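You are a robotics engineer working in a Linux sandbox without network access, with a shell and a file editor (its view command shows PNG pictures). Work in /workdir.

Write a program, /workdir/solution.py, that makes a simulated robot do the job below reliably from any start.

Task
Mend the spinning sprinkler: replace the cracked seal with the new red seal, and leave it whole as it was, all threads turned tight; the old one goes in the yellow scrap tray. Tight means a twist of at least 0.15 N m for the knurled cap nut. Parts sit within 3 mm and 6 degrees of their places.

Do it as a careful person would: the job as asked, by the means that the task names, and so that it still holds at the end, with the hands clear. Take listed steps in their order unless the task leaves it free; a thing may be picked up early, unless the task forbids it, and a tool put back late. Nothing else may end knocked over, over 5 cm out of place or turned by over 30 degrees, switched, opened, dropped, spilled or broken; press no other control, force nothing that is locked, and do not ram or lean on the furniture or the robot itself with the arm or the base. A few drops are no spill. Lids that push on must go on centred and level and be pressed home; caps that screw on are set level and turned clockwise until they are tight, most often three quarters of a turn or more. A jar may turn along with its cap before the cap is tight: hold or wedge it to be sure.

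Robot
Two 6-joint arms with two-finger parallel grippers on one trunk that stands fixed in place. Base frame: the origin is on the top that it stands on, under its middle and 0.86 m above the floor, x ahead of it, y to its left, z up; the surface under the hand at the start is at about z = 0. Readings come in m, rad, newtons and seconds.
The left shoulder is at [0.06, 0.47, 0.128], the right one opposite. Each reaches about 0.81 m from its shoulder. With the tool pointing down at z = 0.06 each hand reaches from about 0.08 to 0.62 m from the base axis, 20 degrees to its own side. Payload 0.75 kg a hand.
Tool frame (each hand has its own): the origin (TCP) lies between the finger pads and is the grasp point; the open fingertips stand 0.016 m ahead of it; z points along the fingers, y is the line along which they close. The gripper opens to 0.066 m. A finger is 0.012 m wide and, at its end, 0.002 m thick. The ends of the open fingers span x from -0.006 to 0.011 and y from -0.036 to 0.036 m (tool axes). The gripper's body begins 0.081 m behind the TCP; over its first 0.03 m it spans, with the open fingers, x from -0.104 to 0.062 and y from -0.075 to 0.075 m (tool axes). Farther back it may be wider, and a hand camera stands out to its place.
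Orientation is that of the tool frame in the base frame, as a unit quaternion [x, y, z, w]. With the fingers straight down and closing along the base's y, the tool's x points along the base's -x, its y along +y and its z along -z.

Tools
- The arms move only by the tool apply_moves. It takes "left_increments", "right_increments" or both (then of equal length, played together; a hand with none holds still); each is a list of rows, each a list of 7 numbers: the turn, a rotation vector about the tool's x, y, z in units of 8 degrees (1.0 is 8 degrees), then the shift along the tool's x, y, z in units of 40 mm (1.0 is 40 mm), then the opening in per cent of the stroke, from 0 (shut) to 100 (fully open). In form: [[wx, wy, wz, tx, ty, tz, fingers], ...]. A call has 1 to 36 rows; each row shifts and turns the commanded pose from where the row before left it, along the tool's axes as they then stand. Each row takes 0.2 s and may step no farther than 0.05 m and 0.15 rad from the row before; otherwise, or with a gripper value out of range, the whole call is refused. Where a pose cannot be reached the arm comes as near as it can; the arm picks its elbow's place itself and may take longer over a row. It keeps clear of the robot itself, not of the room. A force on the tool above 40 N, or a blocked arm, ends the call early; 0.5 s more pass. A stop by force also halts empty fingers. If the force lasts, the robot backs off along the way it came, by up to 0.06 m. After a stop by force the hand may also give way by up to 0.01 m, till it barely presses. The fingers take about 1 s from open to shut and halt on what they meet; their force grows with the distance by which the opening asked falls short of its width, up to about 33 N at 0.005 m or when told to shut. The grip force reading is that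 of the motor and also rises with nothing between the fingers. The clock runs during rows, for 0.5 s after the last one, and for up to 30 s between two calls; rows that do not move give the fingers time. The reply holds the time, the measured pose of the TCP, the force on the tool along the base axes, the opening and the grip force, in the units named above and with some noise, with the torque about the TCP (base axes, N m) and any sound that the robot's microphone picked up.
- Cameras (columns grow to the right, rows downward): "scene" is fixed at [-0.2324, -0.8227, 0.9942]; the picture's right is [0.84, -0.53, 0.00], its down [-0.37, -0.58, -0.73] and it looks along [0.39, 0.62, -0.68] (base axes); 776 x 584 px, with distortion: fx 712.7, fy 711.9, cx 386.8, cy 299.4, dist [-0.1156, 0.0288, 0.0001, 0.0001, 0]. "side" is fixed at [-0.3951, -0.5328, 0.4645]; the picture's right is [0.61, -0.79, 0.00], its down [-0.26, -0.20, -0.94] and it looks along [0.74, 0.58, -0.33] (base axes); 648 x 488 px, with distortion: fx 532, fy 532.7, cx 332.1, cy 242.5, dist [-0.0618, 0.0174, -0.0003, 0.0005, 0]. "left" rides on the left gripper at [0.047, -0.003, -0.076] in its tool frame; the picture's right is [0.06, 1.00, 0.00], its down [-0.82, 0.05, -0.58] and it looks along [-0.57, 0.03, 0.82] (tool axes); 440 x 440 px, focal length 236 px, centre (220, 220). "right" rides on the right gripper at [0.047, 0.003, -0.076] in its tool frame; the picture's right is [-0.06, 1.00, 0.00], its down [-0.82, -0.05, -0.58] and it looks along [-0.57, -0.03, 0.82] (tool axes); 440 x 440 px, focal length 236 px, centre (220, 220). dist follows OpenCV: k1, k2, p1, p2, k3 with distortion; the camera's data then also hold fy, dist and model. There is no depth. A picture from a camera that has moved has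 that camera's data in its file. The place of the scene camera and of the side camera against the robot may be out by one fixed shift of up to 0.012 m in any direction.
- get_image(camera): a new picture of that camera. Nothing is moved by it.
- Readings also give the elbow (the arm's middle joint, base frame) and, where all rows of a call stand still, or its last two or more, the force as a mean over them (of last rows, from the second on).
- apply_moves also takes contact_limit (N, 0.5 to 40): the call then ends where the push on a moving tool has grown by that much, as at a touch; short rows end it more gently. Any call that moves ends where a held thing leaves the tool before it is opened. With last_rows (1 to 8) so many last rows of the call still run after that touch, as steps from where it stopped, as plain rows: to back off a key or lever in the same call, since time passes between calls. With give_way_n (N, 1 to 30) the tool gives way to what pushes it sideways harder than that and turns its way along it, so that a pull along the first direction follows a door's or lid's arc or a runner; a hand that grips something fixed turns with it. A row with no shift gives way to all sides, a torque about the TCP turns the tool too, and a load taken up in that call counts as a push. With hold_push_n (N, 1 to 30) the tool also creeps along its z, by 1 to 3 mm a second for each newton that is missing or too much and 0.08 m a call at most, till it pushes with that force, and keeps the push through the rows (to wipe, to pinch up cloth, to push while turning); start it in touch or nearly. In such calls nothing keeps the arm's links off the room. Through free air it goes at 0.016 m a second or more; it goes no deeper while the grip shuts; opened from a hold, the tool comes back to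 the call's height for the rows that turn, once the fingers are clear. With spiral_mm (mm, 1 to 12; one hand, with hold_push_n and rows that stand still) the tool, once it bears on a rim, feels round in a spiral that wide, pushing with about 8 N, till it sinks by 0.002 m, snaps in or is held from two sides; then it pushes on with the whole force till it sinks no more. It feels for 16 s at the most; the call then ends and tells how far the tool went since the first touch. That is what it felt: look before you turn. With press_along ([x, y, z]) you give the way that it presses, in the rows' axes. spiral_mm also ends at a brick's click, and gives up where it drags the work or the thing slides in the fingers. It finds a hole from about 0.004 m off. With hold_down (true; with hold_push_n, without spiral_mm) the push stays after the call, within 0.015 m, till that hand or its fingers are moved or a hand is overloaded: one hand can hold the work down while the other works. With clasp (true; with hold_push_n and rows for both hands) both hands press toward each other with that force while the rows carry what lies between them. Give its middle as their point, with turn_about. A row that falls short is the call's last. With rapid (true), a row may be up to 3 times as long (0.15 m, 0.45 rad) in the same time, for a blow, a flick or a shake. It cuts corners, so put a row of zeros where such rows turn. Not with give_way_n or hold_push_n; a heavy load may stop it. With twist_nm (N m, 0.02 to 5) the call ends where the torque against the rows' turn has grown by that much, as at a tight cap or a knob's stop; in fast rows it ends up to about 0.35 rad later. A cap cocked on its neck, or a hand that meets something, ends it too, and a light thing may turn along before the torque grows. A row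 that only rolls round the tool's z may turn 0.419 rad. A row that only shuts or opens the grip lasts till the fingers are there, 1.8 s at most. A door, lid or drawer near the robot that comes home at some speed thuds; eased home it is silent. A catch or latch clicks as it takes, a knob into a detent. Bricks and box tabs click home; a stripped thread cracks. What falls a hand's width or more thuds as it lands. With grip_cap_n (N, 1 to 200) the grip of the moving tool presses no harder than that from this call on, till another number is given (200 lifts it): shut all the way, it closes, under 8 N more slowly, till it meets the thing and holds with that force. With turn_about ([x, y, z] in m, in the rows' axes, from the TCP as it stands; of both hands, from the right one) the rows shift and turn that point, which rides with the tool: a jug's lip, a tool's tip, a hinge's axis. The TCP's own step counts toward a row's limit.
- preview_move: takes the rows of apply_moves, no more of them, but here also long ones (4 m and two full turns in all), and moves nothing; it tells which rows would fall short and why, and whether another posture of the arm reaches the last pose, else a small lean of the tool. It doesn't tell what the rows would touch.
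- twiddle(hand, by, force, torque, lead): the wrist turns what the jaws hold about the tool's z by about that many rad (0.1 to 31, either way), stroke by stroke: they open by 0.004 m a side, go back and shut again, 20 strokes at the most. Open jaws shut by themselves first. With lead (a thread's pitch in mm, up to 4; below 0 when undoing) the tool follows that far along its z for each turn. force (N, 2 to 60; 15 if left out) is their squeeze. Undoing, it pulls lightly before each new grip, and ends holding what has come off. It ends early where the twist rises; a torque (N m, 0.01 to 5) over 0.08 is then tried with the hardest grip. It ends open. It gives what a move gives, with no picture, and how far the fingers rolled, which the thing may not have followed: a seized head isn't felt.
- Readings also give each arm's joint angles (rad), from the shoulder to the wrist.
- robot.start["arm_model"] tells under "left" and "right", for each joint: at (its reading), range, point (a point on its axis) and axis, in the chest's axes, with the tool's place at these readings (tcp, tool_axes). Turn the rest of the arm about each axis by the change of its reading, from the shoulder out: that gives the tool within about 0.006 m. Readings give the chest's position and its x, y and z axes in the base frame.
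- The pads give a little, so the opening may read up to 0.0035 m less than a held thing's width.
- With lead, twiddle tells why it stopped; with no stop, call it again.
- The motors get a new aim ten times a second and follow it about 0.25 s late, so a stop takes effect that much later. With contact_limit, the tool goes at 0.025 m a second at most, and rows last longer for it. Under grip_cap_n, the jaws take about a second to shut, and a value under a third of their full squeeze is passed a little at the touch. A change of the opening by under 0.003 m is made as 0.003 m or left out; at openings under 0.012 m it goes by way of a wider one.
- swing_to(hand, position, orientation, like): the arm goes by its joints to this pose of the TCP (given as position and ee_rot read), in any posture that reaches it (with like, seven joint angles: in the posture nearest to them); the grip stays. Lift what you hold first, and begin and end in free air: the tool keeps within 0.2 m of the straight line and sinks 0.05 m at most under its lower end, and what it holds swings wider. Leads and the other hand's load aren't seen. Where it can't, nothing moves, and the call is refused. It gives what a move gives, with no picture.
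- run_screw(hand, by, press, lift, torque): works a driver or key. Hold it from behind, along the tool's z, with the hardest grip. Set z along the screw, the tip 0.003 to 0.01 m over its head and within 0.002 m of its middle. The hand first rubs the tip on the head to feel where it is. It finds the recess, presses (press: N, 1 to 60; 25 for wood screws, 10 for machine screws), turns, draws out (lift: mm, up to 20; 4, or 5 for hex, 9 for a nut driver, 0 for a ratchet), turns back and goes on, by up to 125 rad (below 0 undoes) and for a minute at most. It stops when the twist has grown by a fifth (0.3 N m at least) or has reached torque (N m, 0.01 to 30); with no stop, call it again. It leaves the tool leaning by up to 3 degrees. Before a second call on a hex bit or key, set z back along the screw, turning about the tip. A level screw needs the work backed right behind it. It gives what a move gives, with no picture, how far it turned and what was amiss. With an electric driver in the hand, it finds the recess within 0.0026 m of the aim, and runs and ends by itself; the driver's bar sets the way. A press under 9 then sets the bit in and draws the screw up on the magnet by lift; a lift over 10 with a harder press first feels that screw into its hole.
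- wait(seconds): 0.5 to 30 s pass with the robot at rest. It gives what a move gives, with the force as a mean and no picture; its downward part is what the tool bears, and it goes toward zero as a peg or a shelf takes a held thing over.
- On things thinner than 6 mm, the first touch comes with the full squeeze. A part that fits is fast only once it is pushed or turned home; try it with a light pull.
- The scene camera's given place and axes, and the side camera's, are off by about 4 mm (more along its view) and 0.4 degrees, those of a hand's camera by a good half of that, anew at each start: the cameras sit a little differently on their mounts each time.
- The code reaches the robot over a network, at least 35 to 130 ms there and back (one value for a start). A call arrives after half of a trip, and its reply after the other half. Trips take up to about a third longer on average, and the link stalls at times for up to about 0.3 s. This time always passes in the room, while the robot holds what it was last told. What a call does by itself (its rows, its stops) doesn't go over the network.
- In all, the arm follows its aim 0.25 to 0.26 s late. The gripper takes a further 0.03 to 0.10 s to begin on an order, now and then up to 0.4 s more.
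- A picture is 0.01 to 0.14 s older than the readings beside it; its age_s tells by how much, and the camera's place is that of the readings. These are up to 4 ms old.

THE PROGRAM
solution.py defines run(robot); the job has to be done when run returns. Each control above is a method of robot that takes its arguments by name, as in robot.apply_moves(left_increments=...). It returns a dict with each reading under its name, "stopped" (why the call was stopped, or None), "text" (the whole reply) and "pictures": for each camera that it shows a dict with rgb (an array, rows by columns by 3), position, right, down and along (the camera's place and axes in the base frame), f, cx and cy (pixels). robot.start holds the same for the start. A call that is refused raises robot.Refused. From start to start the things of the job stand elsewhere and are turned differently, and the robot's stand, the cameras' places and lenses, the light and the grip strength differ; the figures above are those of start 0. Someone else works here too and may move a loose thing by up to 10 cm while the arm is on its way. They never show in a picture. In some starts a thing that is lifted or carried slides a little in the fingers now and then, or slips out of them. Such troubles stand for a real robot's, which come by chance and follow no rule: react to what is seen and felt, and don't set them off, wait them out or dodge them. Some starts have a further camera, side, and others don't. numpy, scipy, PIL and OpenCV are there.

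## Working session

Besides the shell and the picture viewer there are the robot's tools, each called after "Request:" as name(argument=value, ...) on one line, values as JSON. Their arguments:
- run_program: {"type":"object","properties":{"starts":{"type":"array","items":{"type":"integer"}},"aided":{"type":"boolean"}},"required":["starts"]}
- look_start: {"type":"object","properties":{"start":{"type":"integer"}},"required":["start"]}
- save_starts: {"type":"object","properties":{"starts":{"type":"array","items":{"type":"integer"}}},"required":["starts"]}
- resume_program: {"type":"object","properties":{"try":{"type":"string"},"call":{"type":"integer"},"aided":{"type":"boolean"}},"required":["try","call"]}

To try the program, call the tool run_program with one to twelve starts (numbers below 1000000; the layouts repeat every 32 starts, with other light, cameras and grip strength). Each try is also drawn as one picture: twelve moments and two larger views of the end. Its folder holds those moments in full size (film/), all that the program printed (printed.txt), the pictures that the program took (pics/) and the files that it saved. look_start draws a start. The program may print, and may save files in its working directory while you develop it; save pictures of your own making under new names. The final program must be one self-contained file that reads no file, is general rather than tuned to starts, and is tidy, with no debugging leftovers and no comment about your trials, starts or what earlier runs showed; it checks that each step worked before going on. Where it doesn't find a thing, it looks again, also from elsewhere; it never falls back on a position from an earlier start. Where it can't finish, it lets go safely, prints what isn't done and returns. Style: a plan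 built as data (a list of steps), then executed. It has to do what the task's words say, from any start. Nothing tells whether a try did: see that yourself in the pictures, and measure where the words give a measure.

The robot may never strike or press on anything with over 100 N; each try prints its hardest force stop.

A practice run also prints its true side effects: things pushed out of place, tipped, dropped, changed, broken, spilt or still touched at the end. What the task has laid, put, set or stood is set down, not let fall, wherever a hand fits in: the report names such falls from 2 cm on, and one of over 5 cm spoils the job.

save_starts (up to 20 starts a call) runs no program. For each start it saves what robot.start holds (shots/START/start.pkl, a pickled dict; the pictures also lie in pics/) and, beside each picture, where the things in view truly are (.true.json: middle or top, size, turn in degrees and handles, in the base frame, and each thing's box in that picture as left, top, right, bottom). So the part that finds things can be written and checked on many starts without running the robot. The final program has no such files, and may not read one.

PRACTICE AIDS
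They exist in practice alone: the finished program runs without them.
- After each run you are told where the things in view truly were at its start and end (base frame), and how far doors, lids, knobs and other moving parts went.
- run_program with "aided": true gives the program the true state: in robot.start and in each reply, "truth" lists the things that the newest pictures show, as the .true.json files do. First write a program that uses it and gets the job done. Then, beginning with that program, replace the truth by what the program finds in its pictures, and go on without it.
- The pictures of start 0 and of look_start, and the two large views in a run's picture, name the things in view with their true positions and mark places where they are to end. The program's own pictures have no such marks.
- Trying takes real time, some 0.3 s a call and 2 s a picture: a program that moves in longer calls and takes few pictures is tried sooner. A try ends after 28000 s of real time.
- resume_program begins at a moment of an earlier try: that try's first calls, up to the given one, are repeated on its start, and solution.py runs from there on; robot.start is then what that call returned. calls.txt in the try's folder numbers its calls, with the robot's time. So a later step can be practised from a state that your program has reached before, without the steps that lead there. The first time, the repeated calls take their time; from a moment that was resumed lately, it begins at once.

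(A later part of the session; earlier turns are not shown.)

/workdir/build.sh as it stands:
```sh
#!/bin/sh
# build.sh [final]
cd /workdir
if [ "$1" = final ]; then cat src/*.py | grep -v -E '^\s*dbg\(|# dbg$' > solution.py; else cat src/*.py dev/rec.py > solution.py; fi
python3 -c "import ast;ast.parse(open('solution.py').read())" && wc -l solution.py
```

Request:
run_program(starts=[83,84,85,86,87,88,89,90,91,92,93,94], aided=true)

```text
start 83: the program ran to its end; ended at 691 s after 445 calls; force stops 0; side effects: none; picture: runs/030_start83/film.png
truly, at the start (base frame, m): sprinkler foot middle [0.33, -0.047, 0.073], turned -65.0 degrees; red seal middle [0.056, 0.13, 0.011], turned -86.0 degrees; sprinkler rotor middle [0.317, -0.052, 0.125], turned -65.0 degrees; knurled cap nut middle [0.325, -0.05, 0.149], turned -65.0 degrees; cracked seal middle [0.325, -0.05, 0.077], turned -65.0 degrees; yellow scrap tray top [0.074, -0.121, 0.004], turned -95.0 degrees; sprinkler leaflet middle [0.596, -0.165, 0.133], turned -79.0 degrees; spares dish middle [0.056, 0.13, 0.004], turned -86.0 degrees; yellow scrap tray middle [0.074, -0.121, 0.014], turned -95.0 degrees
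truly, at the end (base frame, m): sprinkler foot middle [0.329, -0.047, 0.073], turned -64.0 degrees; red seal middle [0.325, -0.05, 0.077], turned -39.0 degrees; sprinkler rotor middle [0.317, -0.052, 0.125], turned -65.0 degrees; knurled cap nut middle [0.324, -0.05, 0.149], turned -123.0 degrees; cracked seal middle [0.075, -0.115, 0.011], turned -116.0 degrees; yellow scrap tray top [0.074, -0.119, 0.004], turned -95.0 degrees; yellow scrap tray middle [0.074, -0.119, 0.014], turned -95.0 degrees
The sprinkler is mended.

start 84: the program ran to its end; ended at 793 s after 500 calls; force stops 0; side effects: none; picture: runs/030_start84/film.png
truly, at the start (base frame, m): sprinkler foot middle [0.139, -0.023, 0.073], turned -89.0 degrees; red seal middle [0.215, 0.131, 0.011], turned -58.0 degrees; sprinkler rotor middle [0.125, -0.022, 0.125], turned -89.0 degrees; knurled cap nut middle [0.133, -0.023, 0.149], turned -89.0 degrees; cracked seal middle [0.133, -0.023, 0.077], turned -89.0 degrees; yellow scrap tray top [0.161, -0.233, 0.004], turned -120.0 degrees; spares dish middle [0.215, 0.131, 0.004], turned -58.0 degrees; yellow scrap tray middle [0.161, -0.233, 0.014], turned -120.0 degrees; sprinkler leaflet middle [0.587, -0.203, 0.133], turned -104.0 degrees
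truly, at the end (base frame, m): sprinkler foot middle [0.139, -0.023, 0.073], turned -89.0 degrees; red seal middle [0.133, -0.023, 0.077], turned -62.0 degrees; sprinkler rotor middle [0.125, -0.022, 0.125], turned -89.0 degrees; knurled cap nut middle [0.133, -0.024, 0.149], turned -84.0 degrees; cracked seal middle [0.163, -0.228, 0.011], turned -75.0 degrees; yellow scrap tray top [0.161, -0.233, 0.004], turned -120.0 degrees; yellow scrap tray middle [0.161, -0.233, 0.014], turned -120.0 degrees; spares dish middle [0.214, 0.131, 0.004], turned -58.0 degrees; sprinkler leaflet middle [0.587, -0.203, 0.133], turned -104.0 degrees
screw the cap nut tight: the cap nut is no longer where it was
The sprinkler is mended.

start 85: the program ran to its end; ended at 697 s after 463 calls; force stops 0; side effects: none; picture: runs/030_start85/film.png
truly, at the start (base frame, m): sprinkler foot middle [0.164, 0.037, 0.073], turned 73.0 degrees; red seal middle [0.101, -0.146, 0.011], turned 84.0 degrees; sprinkler rotor middle [0.176, 0.032, 0.125], turned 73.0 degrees; knurled cap nut middle [0.169, 0.036, 0.149], turned 73.0 degrees; cracked seal middle [0.169, 0.036, 0.077], turned 73.0 degrees; yellow scrap tray top [0.002, 0.215, 0.004], turned 99.0 degrees; spares dish middle [0.101, -0.146, 0.004], turned 84.0 degrees
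truly, at the end (base frame, m): sprinkler foot middle [0.167, 0.041, 0.073], turned 74.0 degrees; red seal middle [0.172, 0.039, 0.077], turned 91.0 degrees; sprinkler rotor middle [0.179, 0.036, 0.125], turned 73.0 degrees; knurled cap nut middle [0.172, 0.039, 0.149], turned -9.0 degrees; cracked seal middle [0.003, 0.214, 0.011], turned -60.0 degrees; spares dish middle [0.1, -0.146, 0.004], turned 84.0 degrees; yellow scrap tray middle [0.002, 0.215, 0.014], turned 99.0 degrees
put the cracked seal in the scrap tray: the left arm was stopped: stopped in row 14 (left hand): the held thing left the tool; the commanded pose is now the measured one
put the cracked seal in the scrap tray: the left arm was stopped: stopped in row 9 (left hand): the held thing left the tool; the commanded pose is now the measured one
The sprinkler is mended.

start 86: the program ran to its end; ended at 674 s after 455 calls; force stops 0; side effects: none; picture: runs/030_start86/film.png
truly, at the start (base frame, m): sprinkler foot middle [0.17, -0.037, 0.073], turned -83.0 degrees; red seal middle [0.163, 0.143, 0.011], turned -77.0 degrees; sprinkler rotor middle [0.157, -0.038, 0.125], turned -83.0 degrees; knurled cap nut middle [0.165, -0.038, 0.149], turned -83.0 degrees; cracked seal middle [0.165, -0.038, 0.077], turned -83.0 degrees; yellow scrap tray top [0.193, -0.274, 0.004], turned -118.0 degrees; spares dish middle [0.163, 0.143, 0.004], turned -77.0 degrees; yellow scrap tray middle [0.193, -0.274, 0.014], turned -118.0 degrees; sprinkler leaflet middle [0.576, -0.27, 0.133], turned -112.0 degrees
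truly, at the end (base frame, m): sprinkler foot middle [0.171, -0.039, 0.073], turned -85.0 degrees; red seal middle [0.166, -0.039, 0.077], turned -68.0 degrees; sprinkler rotor middle [0.157, -0.038, 0.125], turned -85.0 degrees; knurled cap nut middle [0.166, -0.039, 0.149], turned -178.0 degrees; cracked seal middle [0.193, -0.277, 0.011], turned -100.0 degrees; yellow scrap tray top [0.193, -0.273, 0.004], turned -118.0 degrees; yellow scrap tray middle [0.193, -0.273, 0.014], turned -118.0 degrees; sprinkler leaflet middle [0.576, -0.27, 0.133], turned -112.0 degrees; spares dish middle [0.163, 0.143, 0.004], turned -77.0 degrees
The sprinkler is mended.

start 87: the program ran to its end; ended at 630 s after 429 calls; force stops 0; side effects: none; picture: runs/030_start87/film.png
truly, at the start (base frame, m): sprinkler foot middle [0.183, -0.044, 0.073], turned -110.0 degrees; red seal middle [0.144, 0.14, 0.011], turned -62.0 degrees; sprinkler rotor middle [0.171, -0.038, 0.125], turned -110.0 degrees; knurled cap nut middle [0.178, -0.043, 0.149], turned -110.0 degrees; cracked seal middle [0.178, -0.043, 0.077], turned -110.0 degrees; yellow scrap tray top [0.218, -0.258, 0.004], turned -45.0 degrees; sprinkler leaflet middle [0.495, -0.252, 0.133], turned -78.0 degrees; yellow scrap tray middle [0.218, -0.258, 0.014], turned -45.0 degrees
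truly, at the end (base frame, m): sprinkler foot middle [0.183, -0.046, 0.073], turned -111.0 degrees; red seal middle [0.178, -0.044, 0.077], turned -67.0 degrees; sprinkler rotor middle [0.17, -0.039, 0.125], turned -110.0 degrees; knurled cap nut middle [0.178, -0.044, 0.149], turned -175.0 degrees; cracked seal middle [0.216, -0.258, 0.011], turned -147.0 degrees; yellow scrap tray top [0.219, -0.256, 0.004], turned -45.0 degrees; yellow scrap tray middle [0.219, -0.256, 0.014], turned -45.0 degrees; sprinkler leaflet middle [0.495, -0.252, 0.133], turned -78.0 degrees; spares dish middle [0.145, 0.14, 0.004], turned -62.0 degrees
The sprinkler is mended.

start 88: the program ran to its end; ended at 651 s after 441 calls; force stops 0; side effects: none; picture: runs/030_start88/film.png
truly, at the start (base frame, m): sprinkler foot middle [0.188, 0.1, 0.073], turned 89.0 degrees; red seal middle [0.107, -0.105, 0.011], turned 110.0 degrees; sprinkler rotor middle [0.202, 0.099, 0.125], turned 89.0 degrees; knurled cap nut middle [0.194, 0.1, 0.149], turned 89.0 degrees; cracked seal middle [0.194, 0.1, 0.077], turned 89.0 degrees; yellow scrap tray top [0.058, 0.282, 0.004], turned 73.0 degrees; yellow scrap tray middle [0.058, 0.282, 0.014], turned 73.0 degrees
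truly, at the end (base frame, m): sprinkler foot middle [0.186, 0.101, 0.073], turned 87.0 degrees; red seal middle [0.192, 0.1, 0.077], turned 108.0 degrees; sprinkler rotor middle [0.2, 0.098, 0.125], turned 87.0 degrees; knurled cap nut middle [0.192, 0.101, 0.149], turned -84.0 degrees; cracked seal middle [0.06, 0.274, 0.011], turned 83.0 degrees; yellow scrap tray top [0.058, 0.282, 0.004], turned 73.0 degrees; yellow scrap tray middle [0.058, 0.282, 0.014], turned 73.0 degrees; spares dish middle [0.107, -0.105, 0.004], turned 110.0 degrees
The sprinkler is mended.

start 89: the program ran to its end; ended at 636 s after 436 calls; force stops 0; side effects: none; picture: runs/030_start89/film.png
truly, at the start (base frame, m): sprinkler foot middle [0.162, -0.039, 0.073], turned -79.0 degrees; red seal middle [0.263, 0.14, 0.011], turned -77.0 degrees; sprinkler rotor middle [0.148, -0.04, 0.125], turned -79.0 degrees; knurled cap nut middle [0.156, -0.04, 0.149], turned -79.0 degrees; cracked seal middle [0.156, -0.04, 0.077], turned -79.0 degrees; yellow scrap tray top [0.156, -0.247, 0.004], turned -103.0 degrees; sprinkler leaflet middle [0.568, -0.314, 0.133], turned -111.0 degrees; yellow scrap tray middle [0.156, -0.247, 0.014], turned -103.0 degrees
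truly, at the end (base frame, m): sprinkler foot middle [0.162, -0.039, 0.073], turned -79.0 degrees; red seal middle [0.156, -0.04, 0.077], turned -117.0 degrees; sprinkler rotor middle [0.148, -0.04, 0.125], turned -77.0 degrees; knurled cap nut middle [0.156, -0.04, 0.149], turned 4.0 degrees; cracked seal middle [0.151, -0.245, 0.011], turned -78.0 degrees; yellow scrap tray top [0.156, -0.247, 0.004], turned -103.0 degrees; yellow scrap tray middle [0.156, -0.247, 0.014], turned -103.0 degrees; sprinkler leaflet middle [0.568, -0.314, 0.133], turned -111.0 degrees; spares dish middle [0.263, 0.14, 0.004], turned -77.0 degrees
The sprinkler is mended.

start 90: the program ran to its end; ended at 628 s after 429 calls; force stops 0; side effects: none; picture: runs/030_start90/film.png
truly, at the start (base frame, m): sprinkler foot middle [0.203, 0.041, 0.073], turned 116.0 degrees; red seal middle [0.226, -0.126, 0.011], turned 101.0 degrees; sprinkler rotor middle [0.216, 0.046, 0.125], turned 116.0 degrees; knurled cap nut middle [0.208, 0.044, 0.149], turned 116.0 degrees; cracked seal middle [0.208, 0.044, 0.077], turned 116.0 degrees; yellow scrap tray top [0.198, 0.232, 0.004], turned 85.0 degrees; spares dish middle [0.226, -0.126, 0.004], turned 101.0 degrees; yellow scrap tray middle [0.198, 0.232, 0.014], turned 85.0 degrees
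truly, at the end (base frame, m): sprinkler foot middle [0.202, 0.042, 0.073], turned 115.0 degrees; red seal middle [0.207, 0.044, 0.077], turned 117.0 degrees; sprinkler rotor middle [0.216, 0.046, 0.125], turned 114.0 degrees; knurled cap nut middle [0.207, 0.044, 0.149], turned 20.0 degrees; cracked seal middle [0.195, 0.233, 0.011], turned 142.0 degrees; yellow scrap tray top [0.199, 0.231, 0.004], turned 85.0 degrees; yellow scrap tray middle [0.199, 0.231, 0.014], turned 85.0 degrees; spares dish middle [0.226, -0.126, 0.004], turned 101.0 degrees
The sprinkler is mended.

start 91: the program ran to its end; ended at 751 s after 511 calls; force stops 0; side effects: none; picture: runs/030_start91/film.png
truly, at the start (base frame, m): sprinkler foot middle [0.151, -0.06, 0.073], turned -93.0 degrees; red seal middle [0.118, 0.16, 0.011], turned -71.0 degrees; sprinkler rotor middle [0.137, -0.058, 0.125], turned -93.0 degrees; knurled cap nut middle [0.145, -0.06, 0.149], turned -93.0 degrees; cracked seal middle [0.145, -0.06, 0.077], turned -93.0 degrees; yellow scrap tray top [0.154, -0.26, 0.004], turned -113.0 degrees; sprinkler leaflet middle [0.508, -0.29, 0.133], turned -93.0 degrees; yellow scrap tray middle [0.154, -0.26, 0.014], turned -113.0 degrees
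truly, at the end (base frame, m): sprinkler foot middle [0.151, -0.061, 0.073], turned -93.0 degrees; red seal middle [0.145, -0.061, 0.077], turned -64.0 degrees; sprinkler rotor middle [0.137, -0.058, 0.125], turned -94.0 degrees; knurled cap nut middle [0.145, -0.06, 0.149], turned 167.0 degrees; cracked seal middle [0.156, -0.262, 0.011], turned -70.0 degrees; yellow scrap tray top [0.154, -0.26, 0.004], turned -113.0 degrees; yellow scrap tray middle [0.154, -0.26, 0.014], turned -113.0 degrees; sprinkler leaflet middle [0.508, -0.29, 0.133], turned -93.0 degrees; spares dish middle [0.118, 0.16, 0.004], turned -71.0 degrees
lift off the rotor and set it aside: the right arm was stopped: stopped in row 10 (right hand): the held thing left the tool; the commanded pose is now the measured one
put the rotor back: the rotor is no longer where it was
The sprinkler is mended.

start 92: the program ran to its end; ended at 669 s after 448 calls; force stops 0; side effects: none; picture: runs/030_start92/film.png
truly, at the start (base frame, m): sprinkler foot middle [0.324, 0.004, 0.073], turned -84.0 degrees; red seal middle [0.168, 0.079, 0.011], turned -100.0 degrees; sprinkler rotor middle [0.311, 0.004, 0.125], turned -84.0 degrees; knurled cap nut middle [0.319, 0.004, 0.149], turned -84.0 degrees; cracked seal middle [0.319, 0.004, 0.077], turned -84.0 degrees; yellow scrap tray top [0.152, -0.133, 0.004], turned -108.0 degrees; sprinkler leaflet middle [0.45, -0.346, 0.133], turned -100.0 degrees; yellow scrap tray middle [0.152, -0.133, 0.014], turned -108.0 degrees; spares dish middle [0.168, 0.079, 0.004], turned -100.0 degrees
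truly, at the end (base frame, m): sprinkler foot middle [0.322, 0.009, 0.073], turned -85.0 degrees; red seal middle [0.316, 0.009, 0.077], turned -119.0 degrees; sprinkler rotor middle [0.308, 0.01, 0.125], turned -83.0 degrees; knurled cap nut middle [0.316, 0.009, 0.149], turned -170.0 degrees; cracked seal middle [0.147, -0.13, 0.011], turned -70.0 degrees; yellow scrap tray top [0.148, -0.13, 0.004], turned -108.0 degrees; sprinkler leaflet middle [0.45, -0.346, 0.133], turned -100.0 degrees; yellow scrap tray middle [0.148, -0.13, 0.014], turned -108.0 degrees; spares dish middle [0.167, 0.079, 0.004], turned -100.0 degrees
The sprinkler is mended.

start 93: the program ran to its end; ended at 690 s after 471 calls; force stops 0; side effects: none; picture: runs/030_start93/film.png
truly, at the start (base frame, m): sprinkler foot middle [0.325, -0.029, 0.073], turned -47.0 degrees; red seal middle [0.136, 0.115, 0.011], turned -86.0 degrees; sprinkler rotor middle [0.314, -0.037, 0.125], turned -47.0 degrees; knurled cap nut middle [0.321, -0.033, 0.149], turned -47.0 degrees; cracked seal middle [0.321, -0.033, 0.077], turned -47.0 degrees; yellow scrap tray top [0.063, -0.168, 0.004], turned -68.0 degrees; spares dish middle [0.136, 0.115, 0.004], turned -86.0 degrees; sprinkler leaflet middle [0.588, -0.217, 0.133], turned -94.0 degrees; yellow scrap tray middle [0.063, -0.168, 0.014], turned -68.0 degrees
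truly, at the end (base frame, m): sprinkler foot middle [0.327, -0.033, 0.073], turned -50.0 degrees; red seal middle [0.323, -0.037, 0.077], turned -81.0 degrees; sprinkler rotor middle [0.316, -0.04, 0.125], turned -51.0 degrees; knurled cap nut middle [0.323, -0.037, 0.149], turned -157.0 degrees; cracked seal middle [0.061, -0.166, 0.011], turned -67.0 degrees; yellow scrap tray top [0.063, -0.168, 0.004], turned -68.0 degrees; yellow scrap tray middle [0.063, -0.168, 0.014], turned -68.0 degrees; sprinkler leaflet middle [0.588, -0.217, 0.133], turned -94.0 degrees; spares dish middle [0.136, 0.116, 0.004], turned -86.0 degrees
The sprinkler is mended.

start 94: the program ran to its end; ended at 727 s after 479 calls; force stops 0; side effects: none; picture: runs/030_start94/film.png
truly, at the start (base frame, m): sprinkler foot middle [0.353, 0.012, 0.073], turned -90.0 degrees; red seal middle [0.208, 0.163, 0.011], turned -79.0 degrees; sprinkler rotor middle [0.34, 0.013, 0.125], turned -90.0 degrees; knurled cap nut middle [0.348, 0.012, 0.149], turned -90.0 degrees; cracked seal middle [0.348, 0.012, 0.077], turned -90.0 degrees; yellow scrap tray top [0.112, -0.122, 0.004], turned -113.0 degrees; spares dish middle [0.208, 0.163, 0.004], turned -79.0 degrees; sprinkler leaflet middle [0.593, -0.263, 0.133], turned -95.0 degrees; yellow scrap tray middle [0.112, -0.122, 0.014], turned -113.0 degrees
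truly, at the end (base frame, m): sprinkler foot middle [0.345, 0.012, 0.073], turned -92.0 degrees; red seal middle [0.34, 0.012, 0.077], turned -72.0 degrees; sprinkler rotor middle [0.332, 0.014, 0.125], turned -94.0 degrees; knurled cap nut middle [0.339, 0.012, 0.149], turned 11.0 degrees; cracked seal middle [0.115, -0.116, 0.011], turned -36.0 degrees; yellow scrap tray top [0.112, -0.121, 0.004], turned -113.0 degrees; spares dish middle [0.208, 0.163, 0.004], turned -78.0 degrees; sprinkler leaflet middle [0.593, -0.263, 0.133], turned -95.0 degrees; yellow scrap tray middle [0.112, -0.121, 0.014], turned -113.0 degrees
put the cracked seal in the scrap tray: the right arm was stopped: stopped in row 12 (right hand): the held thing left the tool; the commanded pose is now the measured one
The sprinkler is mended.
```

View /workdir/runs/030_start94/film.png

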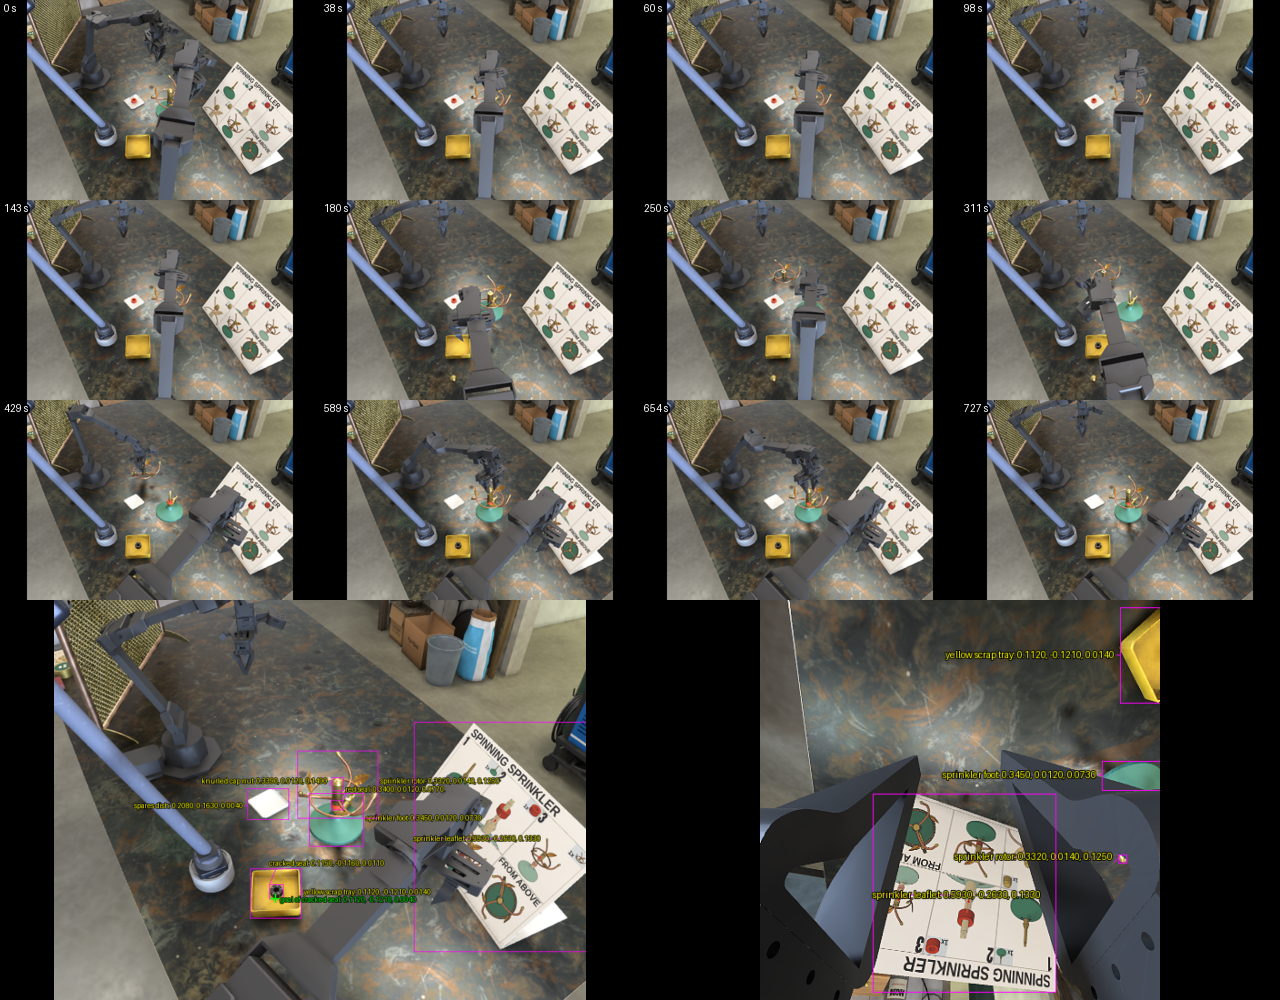

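```bash
cd /workdir && for s in 94 92 93 85; do echo "-- $s"; grep "=====\|sprfoo" runs/030_start$s/dbg.txt | sed 's/|.*//' | cut -c1-60 | tr '\n' ';' | sed 's/TRUE sprfoo//g; s/===== //g'; echo; done
```

```text
-- 94
[0] find the things 0.0;[4]  353 12 0 -90 0 ;[12] unscrew the cap nut and set it aside 20.2;[29]  356 12 0 -88 0 ;[39]  354 12 0 -87 0 ;[58]  354 12 0 -86 0 ;[110] lift off the rotor and set it aside 177.5;[147] put the cracked seal in the scrap tray 233.4;[158] put the cracked seal in the scrap tray 253.2;[166]  353 11 0 -86 0 ;[178]  352 11 0 -86 0 ;[203] have the cap nut ready 315.5;[205] fit the red seal 318.1;[271] put the rotor back 399.9;[334]  353 11 0 -86 0 ;[334] turn the rotor as it was 480.8;[337] screw the cap nut tight 483.9;[379]  352 11 0 -85 0 ;[401]  352 11 0 -86 0 ;[412]  351 12 0 -87 0 ;[436]  345 12 0 -92 0 ;[475] look the sprinkler over 715.4;[478] take the hands away 722.6;
-- 92
[0] find the things 0.0;[4]  324 4 0 -84 0 ;[12] unscrew the cap nut and set it aside 19.8;[32]  327 4 0 -82 0 ;[41]  325 4 0 -81 0 ;[52]  325 4 0 -80 0 ;[108] lift off the rotor and set it aside 175.2;[140] put the cracked seal in the scrap tray 223.9;[176] have the cap nut ready 278.3;[178] fit the red seal 280.5;[249] put the rotor back 365.6;[314] turn the rotor as it was 447.9;[317] screw the cap nut tight 451.5;[376]  323 7 0 -83 0 ;[434]  322 9 0 -85 0 ;[444] look the sprinkler over 657.1;[447] take the hands away 664.7;
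-- 93
[0] find the things 0.0;[4]  325 -29 0 -47 0 ;[12] unscrew the cap nut and set it aside 20.5;[77]  325 -29 0 -46 0 ;[103] lift off the rotor and set it aside 168.4;[132] put the cracked seal in the scrap tray 211.3;[174] have the cap nut ready 273.4;[176] fit the red seal 275.7;[259] put the rotor back 372.5;[330] turn the rotor as it was 462.6;[352] screw the cap nut tight 489.9;[406]  325 -29 0 -47 0 ;[434]  325 -30 0 -47 0 ;[453]  325 -29 0 -47 0 ;[459]  327 -33 0 -50 0 ;[467] look the sprinkler over 678.6;[470] take the hands away 686.0;
-- 85
[0] find the things 0.0;[4]  164 37 0 73 0 ;[16] unscrew the cap nut and set it aside 29.1;[39]  166 38 0 72 0 ;[99] lift off the rotor and set it aside 170.9;[133] put the cracked seal in the scrap tray 219.7;[143] put the cracked seal in the scrap tray 236.2;[151]  166 39 0 73 0 ;[160] put the cracked seal in the scrap tray 258.7;[168]  166 41 0 74 0 ;[204] have the cap nut ready 326.7;[206] fit the red seal 329.1;[277] put the rotor back 413.5;[346] turn the rotor as it was 497.3;[349] screw the cap nut tight 500.8;[390]  167 41 0 74 0 ;[459] look the sprinkler over 685.3;[462] take the hands away 692.8;
```

```bash
cd /workdir && ./build.sh final && wc -l solution.py && sed -n 1,420p solution.py
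```

```text
1674 solution.py
1674 solution.py
"""Mend the spinning sprinkler: swap its cracked seal for the red one.

The arms' readings are too rough for the spindle's fit, so every part is
measured with a hand camera, by fitting its outline, just before it is touched
and again while it is held.  PLAN, at the end, lists the steps.
Lengths are in metres and angles in radians unless they are marked otherwise.
"""
from collections import defaultdict, namedtuple
from contextlib import suppress
from copy import copy

import cv2
import numpy as np
from scipy.ndimage import distance_transform_edt
from scipy.spatial.transform import Rotation

MM = 0.001
DEG = np.pi / 180
UP = np.array([0.0, 0.0, 1.0])


# ------------------------------------------------------------------ geometry

def turn(vector):
    return Rotation.from_rotvec(vector).as_matrix()


def turn_vector(matrix):
    return Rotation.from_matrix(matrix).as_rotvec()


def axes_matrix(*axes):
    u, _, v = np.linalg.svd(np.column_stack(axes))
    return u @ v


def length(v):
    return np.linalg.norm(v, axis=-1)


def unit(v):
    return v / np.maximum(length(v), 1e-12)[..., None]


def wrap(angle, period=2 * np.pi):
    return (angle + period / 2) % period - period / 2


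def bearing(v):
    return np.arctan2(v[1], v[0])


def level(angle):
    """The level unit vectors with these bearings."""
    return np.stack([np.cos(angle), np.sin(angle), np.zeros_like(angle)], -1)


def at_height(point, z):
    return np.array([point[0], point[1], z])


def apart(a, b):
    """Distance as seen from above."""
    return length(np.asarray(a)[..., :2] - np.asarray(b)[..., :2])


def angle_between(a, b):
    return np.arctan2(length(np.cross(a, b)), a @ b)


def swing(a, b):
    """The shortest rotation that takes direction a to direction b."""
    return turn(unit(np.cross(a, b)) * angle_between(a, b))


class Pose:
    """A frame with its origin p and its axes as the columns of R."""

    def __init__(self, p, R=None):
        self.p = np.array(p, float)
        self.R = np.eye(3) if R is None else R

    def __matmul__(self, other):
        return Pose(self.apply(other.p), self.R @ other.R)

    def apply(self, points):
        return points @ self.R.T + self.p

    def inverse(self):
        return Pose(-self.p @ self.R, self.R.T)

    def nudged(self, step):
        """Shifted by step[:3] and turned by step[3:], in its own axes."""
        return self @ Pose(step[:3], turn(step[3:]))

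    def shifted(self, offset):
        return Pose(self.p + offset, self.R)

    def step_to(self, other):
        return np.r_[(other.p - self.p) @ self.R, turn_vector(self.R.T @ other.R)]

    @property
    def axis(self):
        return self.R[:, 2]

    @property
    def tilt(self):
        return angle_between(self.axis, UP)


# -------------------------------------------------------------------- vision

# A tint weighs a pixel's shares of red, green and blue, and its brightness.
GREEN = (-1, 1, 0, 0)
RED = (0.6, -0.9, 0.3, 0)
YELLOW = (0.25, 0.75, -1, 0)
BRASS = (0.25, 0.75, -1, 0.01)
GOLD = (0.5, 0, -0.5, 0.02)
COPPER = (1, -0.5, -0.5, 0.005)
DARK = (0, 0, 0, -0.03)
PLAIN = (0, 0, 0, 0)

Fit = namedtuple("Fit", "pose support seen")


def sample(image, pixels, outside=0):
    """Image values at an (n, m, 2) array of pixel positions."""
    return cv2.remap(image, pixels.astype(np.float32), None, cv2.INTER_LINEAR,
                     borderValue=outside)


def paint(mask, corners, margin=2):
    polygon = [np.rint(corners).astype(np.int32)]
    cv2.fillPoly(mask, polygon, 1)
    cv2.polylines(mask, polygon, True, 1, 2 * margin)


class View:
    """A picture, the poses of its camera and tool, and a mask of what is in the way."""

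    def __init__(self, picture, pose, tool):
        self.picture, self.pose, self.tool = picture, pose, tool
        self.focal = picture["f"]
        self.centre = np.array([picture["cx"], picture["cy"]]) - 0.5
        rgb = cv2.GaussianBlur(np.asarray(picture["rgb"], np.float32), (0, 0), 0.7)
        self.root = np.sqrt(rgb)
        self.shares = np.dstack([rgb / (rgb.sum(2, keepdims=True) + 20), self.root.mean(2)])
        self.hidden = np.ones(rgb.shape[:2], np.uint8)
        self.hidden[3:-3, 3:-3] = 0

    def project(self, points):
        local = (points - self.pose.p) @ self.pose.R
        return local[..., :2] / np.maximum(local[..., 2:], 0.005) * self.focal + self.centre

    def behind(self, pieces, pose):
        """The same view with what these pieces cover masked out."""
        view = copy(self)
        view.hidden = self.hidden.copy()
        for piece in pieces:
            piece.cover(view.hidden, view, pose)
        return view

    def tinted(self, tint):
        return self.shares @ np.float32(tint)

    def hue(self, piece, pose):
        """By how much red outweighs green, and green blue, inside a piece's outline."""
        inside = 0.7 * piece.points + 0.3 * piece.points.mean(0)
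        shares = sample(self.shares, self.project(pose.apply(inside))[None])[0]
        return -np.diff(np.median(shares[:, :3], 0))

    def edge_strength(self, pixels, normals, tints, width=1.0):
        """How sharply each tint ends along each normal, at (n, m, 2) pixels."""
        inner, outer = pixels - width * normals[:, None], pixels + width * normals[:, None]
        change = sample(self.shares, inner) - sample(self.shares, outer)
        contrast = length(sample(self.root, inner) - sample(self.root, outer))
        return np.maximum(contrast / 3 + (change * tints[:, None]).sum(2) / 0.06, 0)


class Solid:
    """A convex piece of a thing, given by points on its surface."""

    def __init__(self, tint, points, weight=1.0, opaque=True):
        self.tint, self.points, self.weight, self.opaque = tint, points, weight, opaque

    def corners(self, view, pose):
        pixels = view.project(pose.apply(self.points))
        order = cv2.convexHull(pixels.astype(np.float32), returnPoints=False).ravel()
        order = np.r_[order, order[0]]
        return self.points[order], pixels[order]

    def outline(self, view, pose):
        """Points round the outline, and the direction in which it runs there."""
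        points, pixels = self.corners(view, pose)
        way = np.r_[0, np.cumsum(length(np.diff(pixels, axis=0)))]
        stops = np.linspace(0, way[-1], int(np.clip(way[-1] / 3, 20, 80)), endpoint=False)
        before, here, after = (
            np.column_stack([np.interp((stops + shift) % way[-1], way, c) for c in points.T])
            for shift in (-1.5, 0, 1.5))
        return here, unit(after - before)

    def cover(self, mask, view, pose):
        if self.opaque:
            paint(mask, self.corners(view, pose)[1])


class Hoop:
    """A ring of thin tube round a thing's axis (mm)."""

    def __init__(self, tint, height, radius, tube, weight=1.0):
        self.tint, self.tube, self.weight = tint, tube * MM, weight
        spokes = level(np.linspace(0, 2 * np.pi, 60, endpoint=False))
        self.points = (spokes * radius + UP * height) * MM
        self.along = np.cross(UP, spokes)

    def outline(self, view, pose):
        sight = self.points - pose.inverse().apply(view.pose.p)
        side = unit(np.cross(self.along, sight)) * self.tube
        return (np.vstack([self.points + side, self.points - side]),
                np.vstack([self.along, -self.along]))

    def cover(self, mask, view, pose):
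        one, other = np.split(view.project(pose.apply(self.outline(view, pose)[0])), 2)
        paint(mask, np.vstack([one, one[:1], other, other[:1]]))


class Finger:
    """One finger as its hand's camera sees it, in the tool frame."""

    tint, weight = DARK, 1.0
    CORNERS = np.array([[13.76, 16.95, -14.18], [7.38, 1.13, 19.1],
                        [-1.86, 0.17, 16.57], [-20.86, 5.27, -38.05]]) * MM

    def __init__(self, side, opening):
        self.side = side
        self.points = (self.CORNERS + (0, opening / 2, 0)) * (1, side, 1)

    def outline(self, view, pose):
        stops = np.r_[np.linspace(0.25, 0.92, 16), 1.3, 1.5, 1.7, np.linspace(2.06, 2.99, 20)]
        along = np.diff(self.points, axis=0)[stops.astype(int)]
        return self.points[stops.astype(int)] + along * (stops % 1)[:, None], -self.side * unit(along)

    def cover(self, mask, view, pose):
        pixels = view.project(pose.apply(self.points))
        far, low = view.centre[0] + self.side * mask.shape[1], mask.shape[0]
        paint(mask, np.vstack([pixels, (pixels[3, 0], low), (far, low), (far, pixels[0, 1])]))


def lathe(tint, *profile, **options):
    """A round Solid from (height, radius) pairs in mm."""
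    spokes = level(np.linspace(0, 2 * np.pi, 72, endpoint=False))
    return Solid(tint, np.vstack([spokes * r + UP * z for z, r in profile]) * MM, **options)


def box(tint, side, height, rounding):
    """A square Solid with rounded corners (mm)."""
    spokes = level((np.arange(24) + 0.5) * 15 * DEG)
    rim = np.sign(spokes) * (side / 2 - rounding) + spokes * rounding
    return Solid(tint, np.vstack([rim, rim + UP * height]) * MM)


def raised(piece, height):
    piece = copy(piece)
    piece.points = piece.points + UP * height
    return piece


class Edges:
    """The visible outline of a shape, whose pieces are listed nearest first."""

    def __init__(self, view, shape, pose):
        mask = view.hidden.copy()
        rows, total = [], 0
        for index, piece in enumerate(shape):
            points, along = piece.outline(view, pose)
            free = sample(mask, view.project(pose.apply(points))[None], 1)[0] == 0
            extras = np.tile([*piece.tint, piece.weight, index], (len(points), 1))
            rows.append(np.hstack([points, along, extras])[free])
            total += len(points)
            piece.cover(mask, view, pose)
        rows = np.vstack(rows)
        self.view, self.seen = view, len(rows) / total
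        self.points, self.tints = rows[:, :3], rows[:, 6:10]
        self.weights, self.piece = rows[:, 10], rows[:, 11]
        self.pixels = view.project(pose.apply(self.points))
        ahead = view.project(pose.apply(self.points + rows[:, 3:6] * 1e-4))
        self.normals = unit(ahead - self.pixels)[:, ::-1] * (1, -1)
        self.motion = np.stack([view.project(pose.nudged(step).apply(self.points)) - self.pixels
                                for step in np.eye(6) * 1e-5], 1) / 1e-5

    def votes(self, steps, width):
        """How well the picture agrees with the outline after each small step."""
        pixels = self.pixels[:, None] + steps @ self.motion
        strength = self.view.edge_strength(pixels, self.normals, self.tints, width)
        return (strength / (strength + 1.5)).mean(0)

    def offsets(self, reach):
        """How far out each point's edge is seen (pixels), and how clearly (0 to 1)."""
        way = np.arange(-reach - 0.5, reach + 0.6, 0.5)
        pixels = self.pixels[:, None] + way[:, None] * self.normals[:, None]
        strength = self.view.edge_strength(pixels, self.normals, self.tints)
        before, here, after = strength[:, :-2], strength[:, 1:-1], strength[:, 2:]
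        clear = here ** 2 / (here ** 2 + 1) * (here >= before) * (here >= after)
        best = (clear * np.exp(-0.5 * (way[1:-1] / reach) ** 2)).argmax(1)
        a, b, c, clear = (x[np.arange(len(best)), best] for x in (before, here, after, clear))
        fine = np.clip(0.25 * (a - c) / np.minimum(a - 2 * b + c, -1e-6), -0.25, 0.25)
        return way[best + 1] + fine, clear


def leeway(shift, tilt=0.0, along=(0, 0, 0), spin=0.0):
    """Covariance of a pose from its likely errors in mm and degrees."""
    sizes = np.r_[np.ones(3) * shift * MM, np.ones(2) * tilt * DEG, spin * DEG]
    along = np.r_[along, 0, 0, 0] * MM
    return np.diag(np.maximum(sizes, 1e-6) ** 2) + np.outer(along, along)


def seek(view, shape, pose, cov):
    """The pose within the leeway whose outline the picture supports best."""
    random = np.random.default_rng(0)
    steps = np.zeros((1, 6))
    edges = Edges(view, shape, pose)
    if len(edges.points) < 8:
        return pose
    for count, scale, width in ((2000, 1.0, 2.5), (800, 0.25, 1.5), (400, 0.08, 1.0)):
        noise = random.standard_normal((count, 6)) @ np.linalg.cholesky(cov).T
        steps = np.vstack([steps, steps[np.arange(count) % len(steps)] + scale * noise])
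        unlikely = (steps @ np.linalg.inv(cov) * steps).sum(1)
        steps = steps[np.argsort(0.003 * unlikely - edges.votes(steps, width))[:12]]
    return pose.nudged(steps[0])


def fit(view, shape, expected, cov, start=None):
    """Lay a shape's outline on the picture's edges, within the leeway cov."""
    pose, prior = start or expected, np.linalg.inv(cov)
    for reach in (5, 3, 2, 2):
        edges = Edges(view, shape, pose)
        if len(edges.points) < 8:
            return Fit(expected, 0.0, 0.0)
        offsets, clear = edges.offsets(reach)
        slope = (edges.motion * edges.normals[:, None]).sum(2)
        step, pull = np.zeros(6), prior @ pose.step_to(expected)
        for scale in np.array([0.8, 0.5, 0.3, 0.25, 0.25]) * reach:
            weights = edges.weights * clear / (1 + ((offsets - slope @ step) / scale) ** 2) ** 2
            step = np.linalg.solve(prior + slope.T @ (slope * weights[:, None]),
                                   pull + slope.T @ (weights * offsets))
        pose = pose.nudged(step)
    agrees = (np.abs(offsets - slope @ step) < 0.9) & (clear > 0.25)
    return Fit(pose, agrees.mean(), edges.seen)


def match(view, shape, expected, cov):
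    return fit(view, shape, expected, cov, seek(view, shape, expected, cov))


def best_of(fits):
    return max(fits, key=lambda found: found.support, default=None)


def floor_grid(centre, span, cell):
    """Points on a level square round a centre."""
    way = np.arange(-span, span + cell / 2, cell)
    x, y = np.meshgrid(way, way, indexing="ij")
    return centre + np.dstack([x, y, 0 * x])


# A patch is how a thing looks from far above: a disc or ring (mm) of some tint.
Patch = namedtuple("Patch", "tint faint full height inner outer")


def spot(view, patch, centre, span, count=3):
    """The likeliest places of a patch round a centre, as (score, place) pairs."""
    height, inner, outer = np.array(patch[3:]) * MM
    cell = np.clip((outer - inner) / 8, 1.5 * MM, 4 * MM)
    fringe = np.clip((outer - inner) / 2, 5 * MM, 15 * MM)
    grid = floor_grid(centre + UP * height, span + outer, cell)
    pixels = view.project(grid)
    free = 1 - sample(view.hidden, pixels, 1).astype(np.float32)
    tinted = sample(view.tinted(patch.tint), pixels)
    if inner:
        tinted = cv2.morphologyEx(tinted, cv2.MORPH_TOPHAT, np.ones((7, 7), np.uint8))
    tinted = np.clip((tinted - patch.faint) / (patch.full - patch.faint), 0, 1) * free
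    radius = length(floor_grid(np.zeros(3), np.ceil((outer + fringe) / cell) * cell, cell))
    body = (radius >= inner) & (radius <= outer)
    around = (radius >= inner - fringe) & (radius <= outer + fringe) & ~body

    def mean_over(area):
        kernel = np.float32(area / area.sum())
        seen = cv2.filter2D(free, -1, kernel, borderType=cv2.BORDER_CONSTANT)
        return cv2.filter2D(tinted, -1, kernel, borderType=cv2.BORDER_CONSTANT) / (0.3 + 0.7 * seen)

    score = (mean_over(body) - mean_over(around)) * (apart(grid, centre) <= span)
    found = []
    for _ in range(count):
        best = np.unravel_index(score.argmax(), score.shape)
        if score[best] > 0.12:
            found.append((score[best], grid[best] - UP * height))
        score[apart(grid, grid[best]) < outer] = 0
    return found


def bare_table(view, grid):
    """Which points of a grid the view shows free of anything big and pale."""
    pixels = view.project(grid)
    pale = np.uint8(view.root.min(2) > np.sqrt(135))
    pale = cv2.morphologyEx(pale | view.hidden, cv2.MORPH_CLOSE, np.ones((9, 9), np.uint8))
    _, regions, sizes, _ = cv2.connectedComponentsWithStats(1 - pale)
    bare = np.uint8((sizes[regions, cv2.CC_STAT_AREA] > 12000) & (regions > 0))
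    return (sample(bare, pixels) > 0) & (apart(grid, view.pose.p) < 0.6)


# --------------------------------------------------------- the things' shapes

class Thing:
    """Something to be found.  A part's frame is at the middle of its underside.

    room: the radius that it takes up on the table.
    seat: the height of its underside when it is on the sprinkler.
    hold: how far above its underside the tool grips it.
    hues: the least and the most that its hue may be.
    """
```

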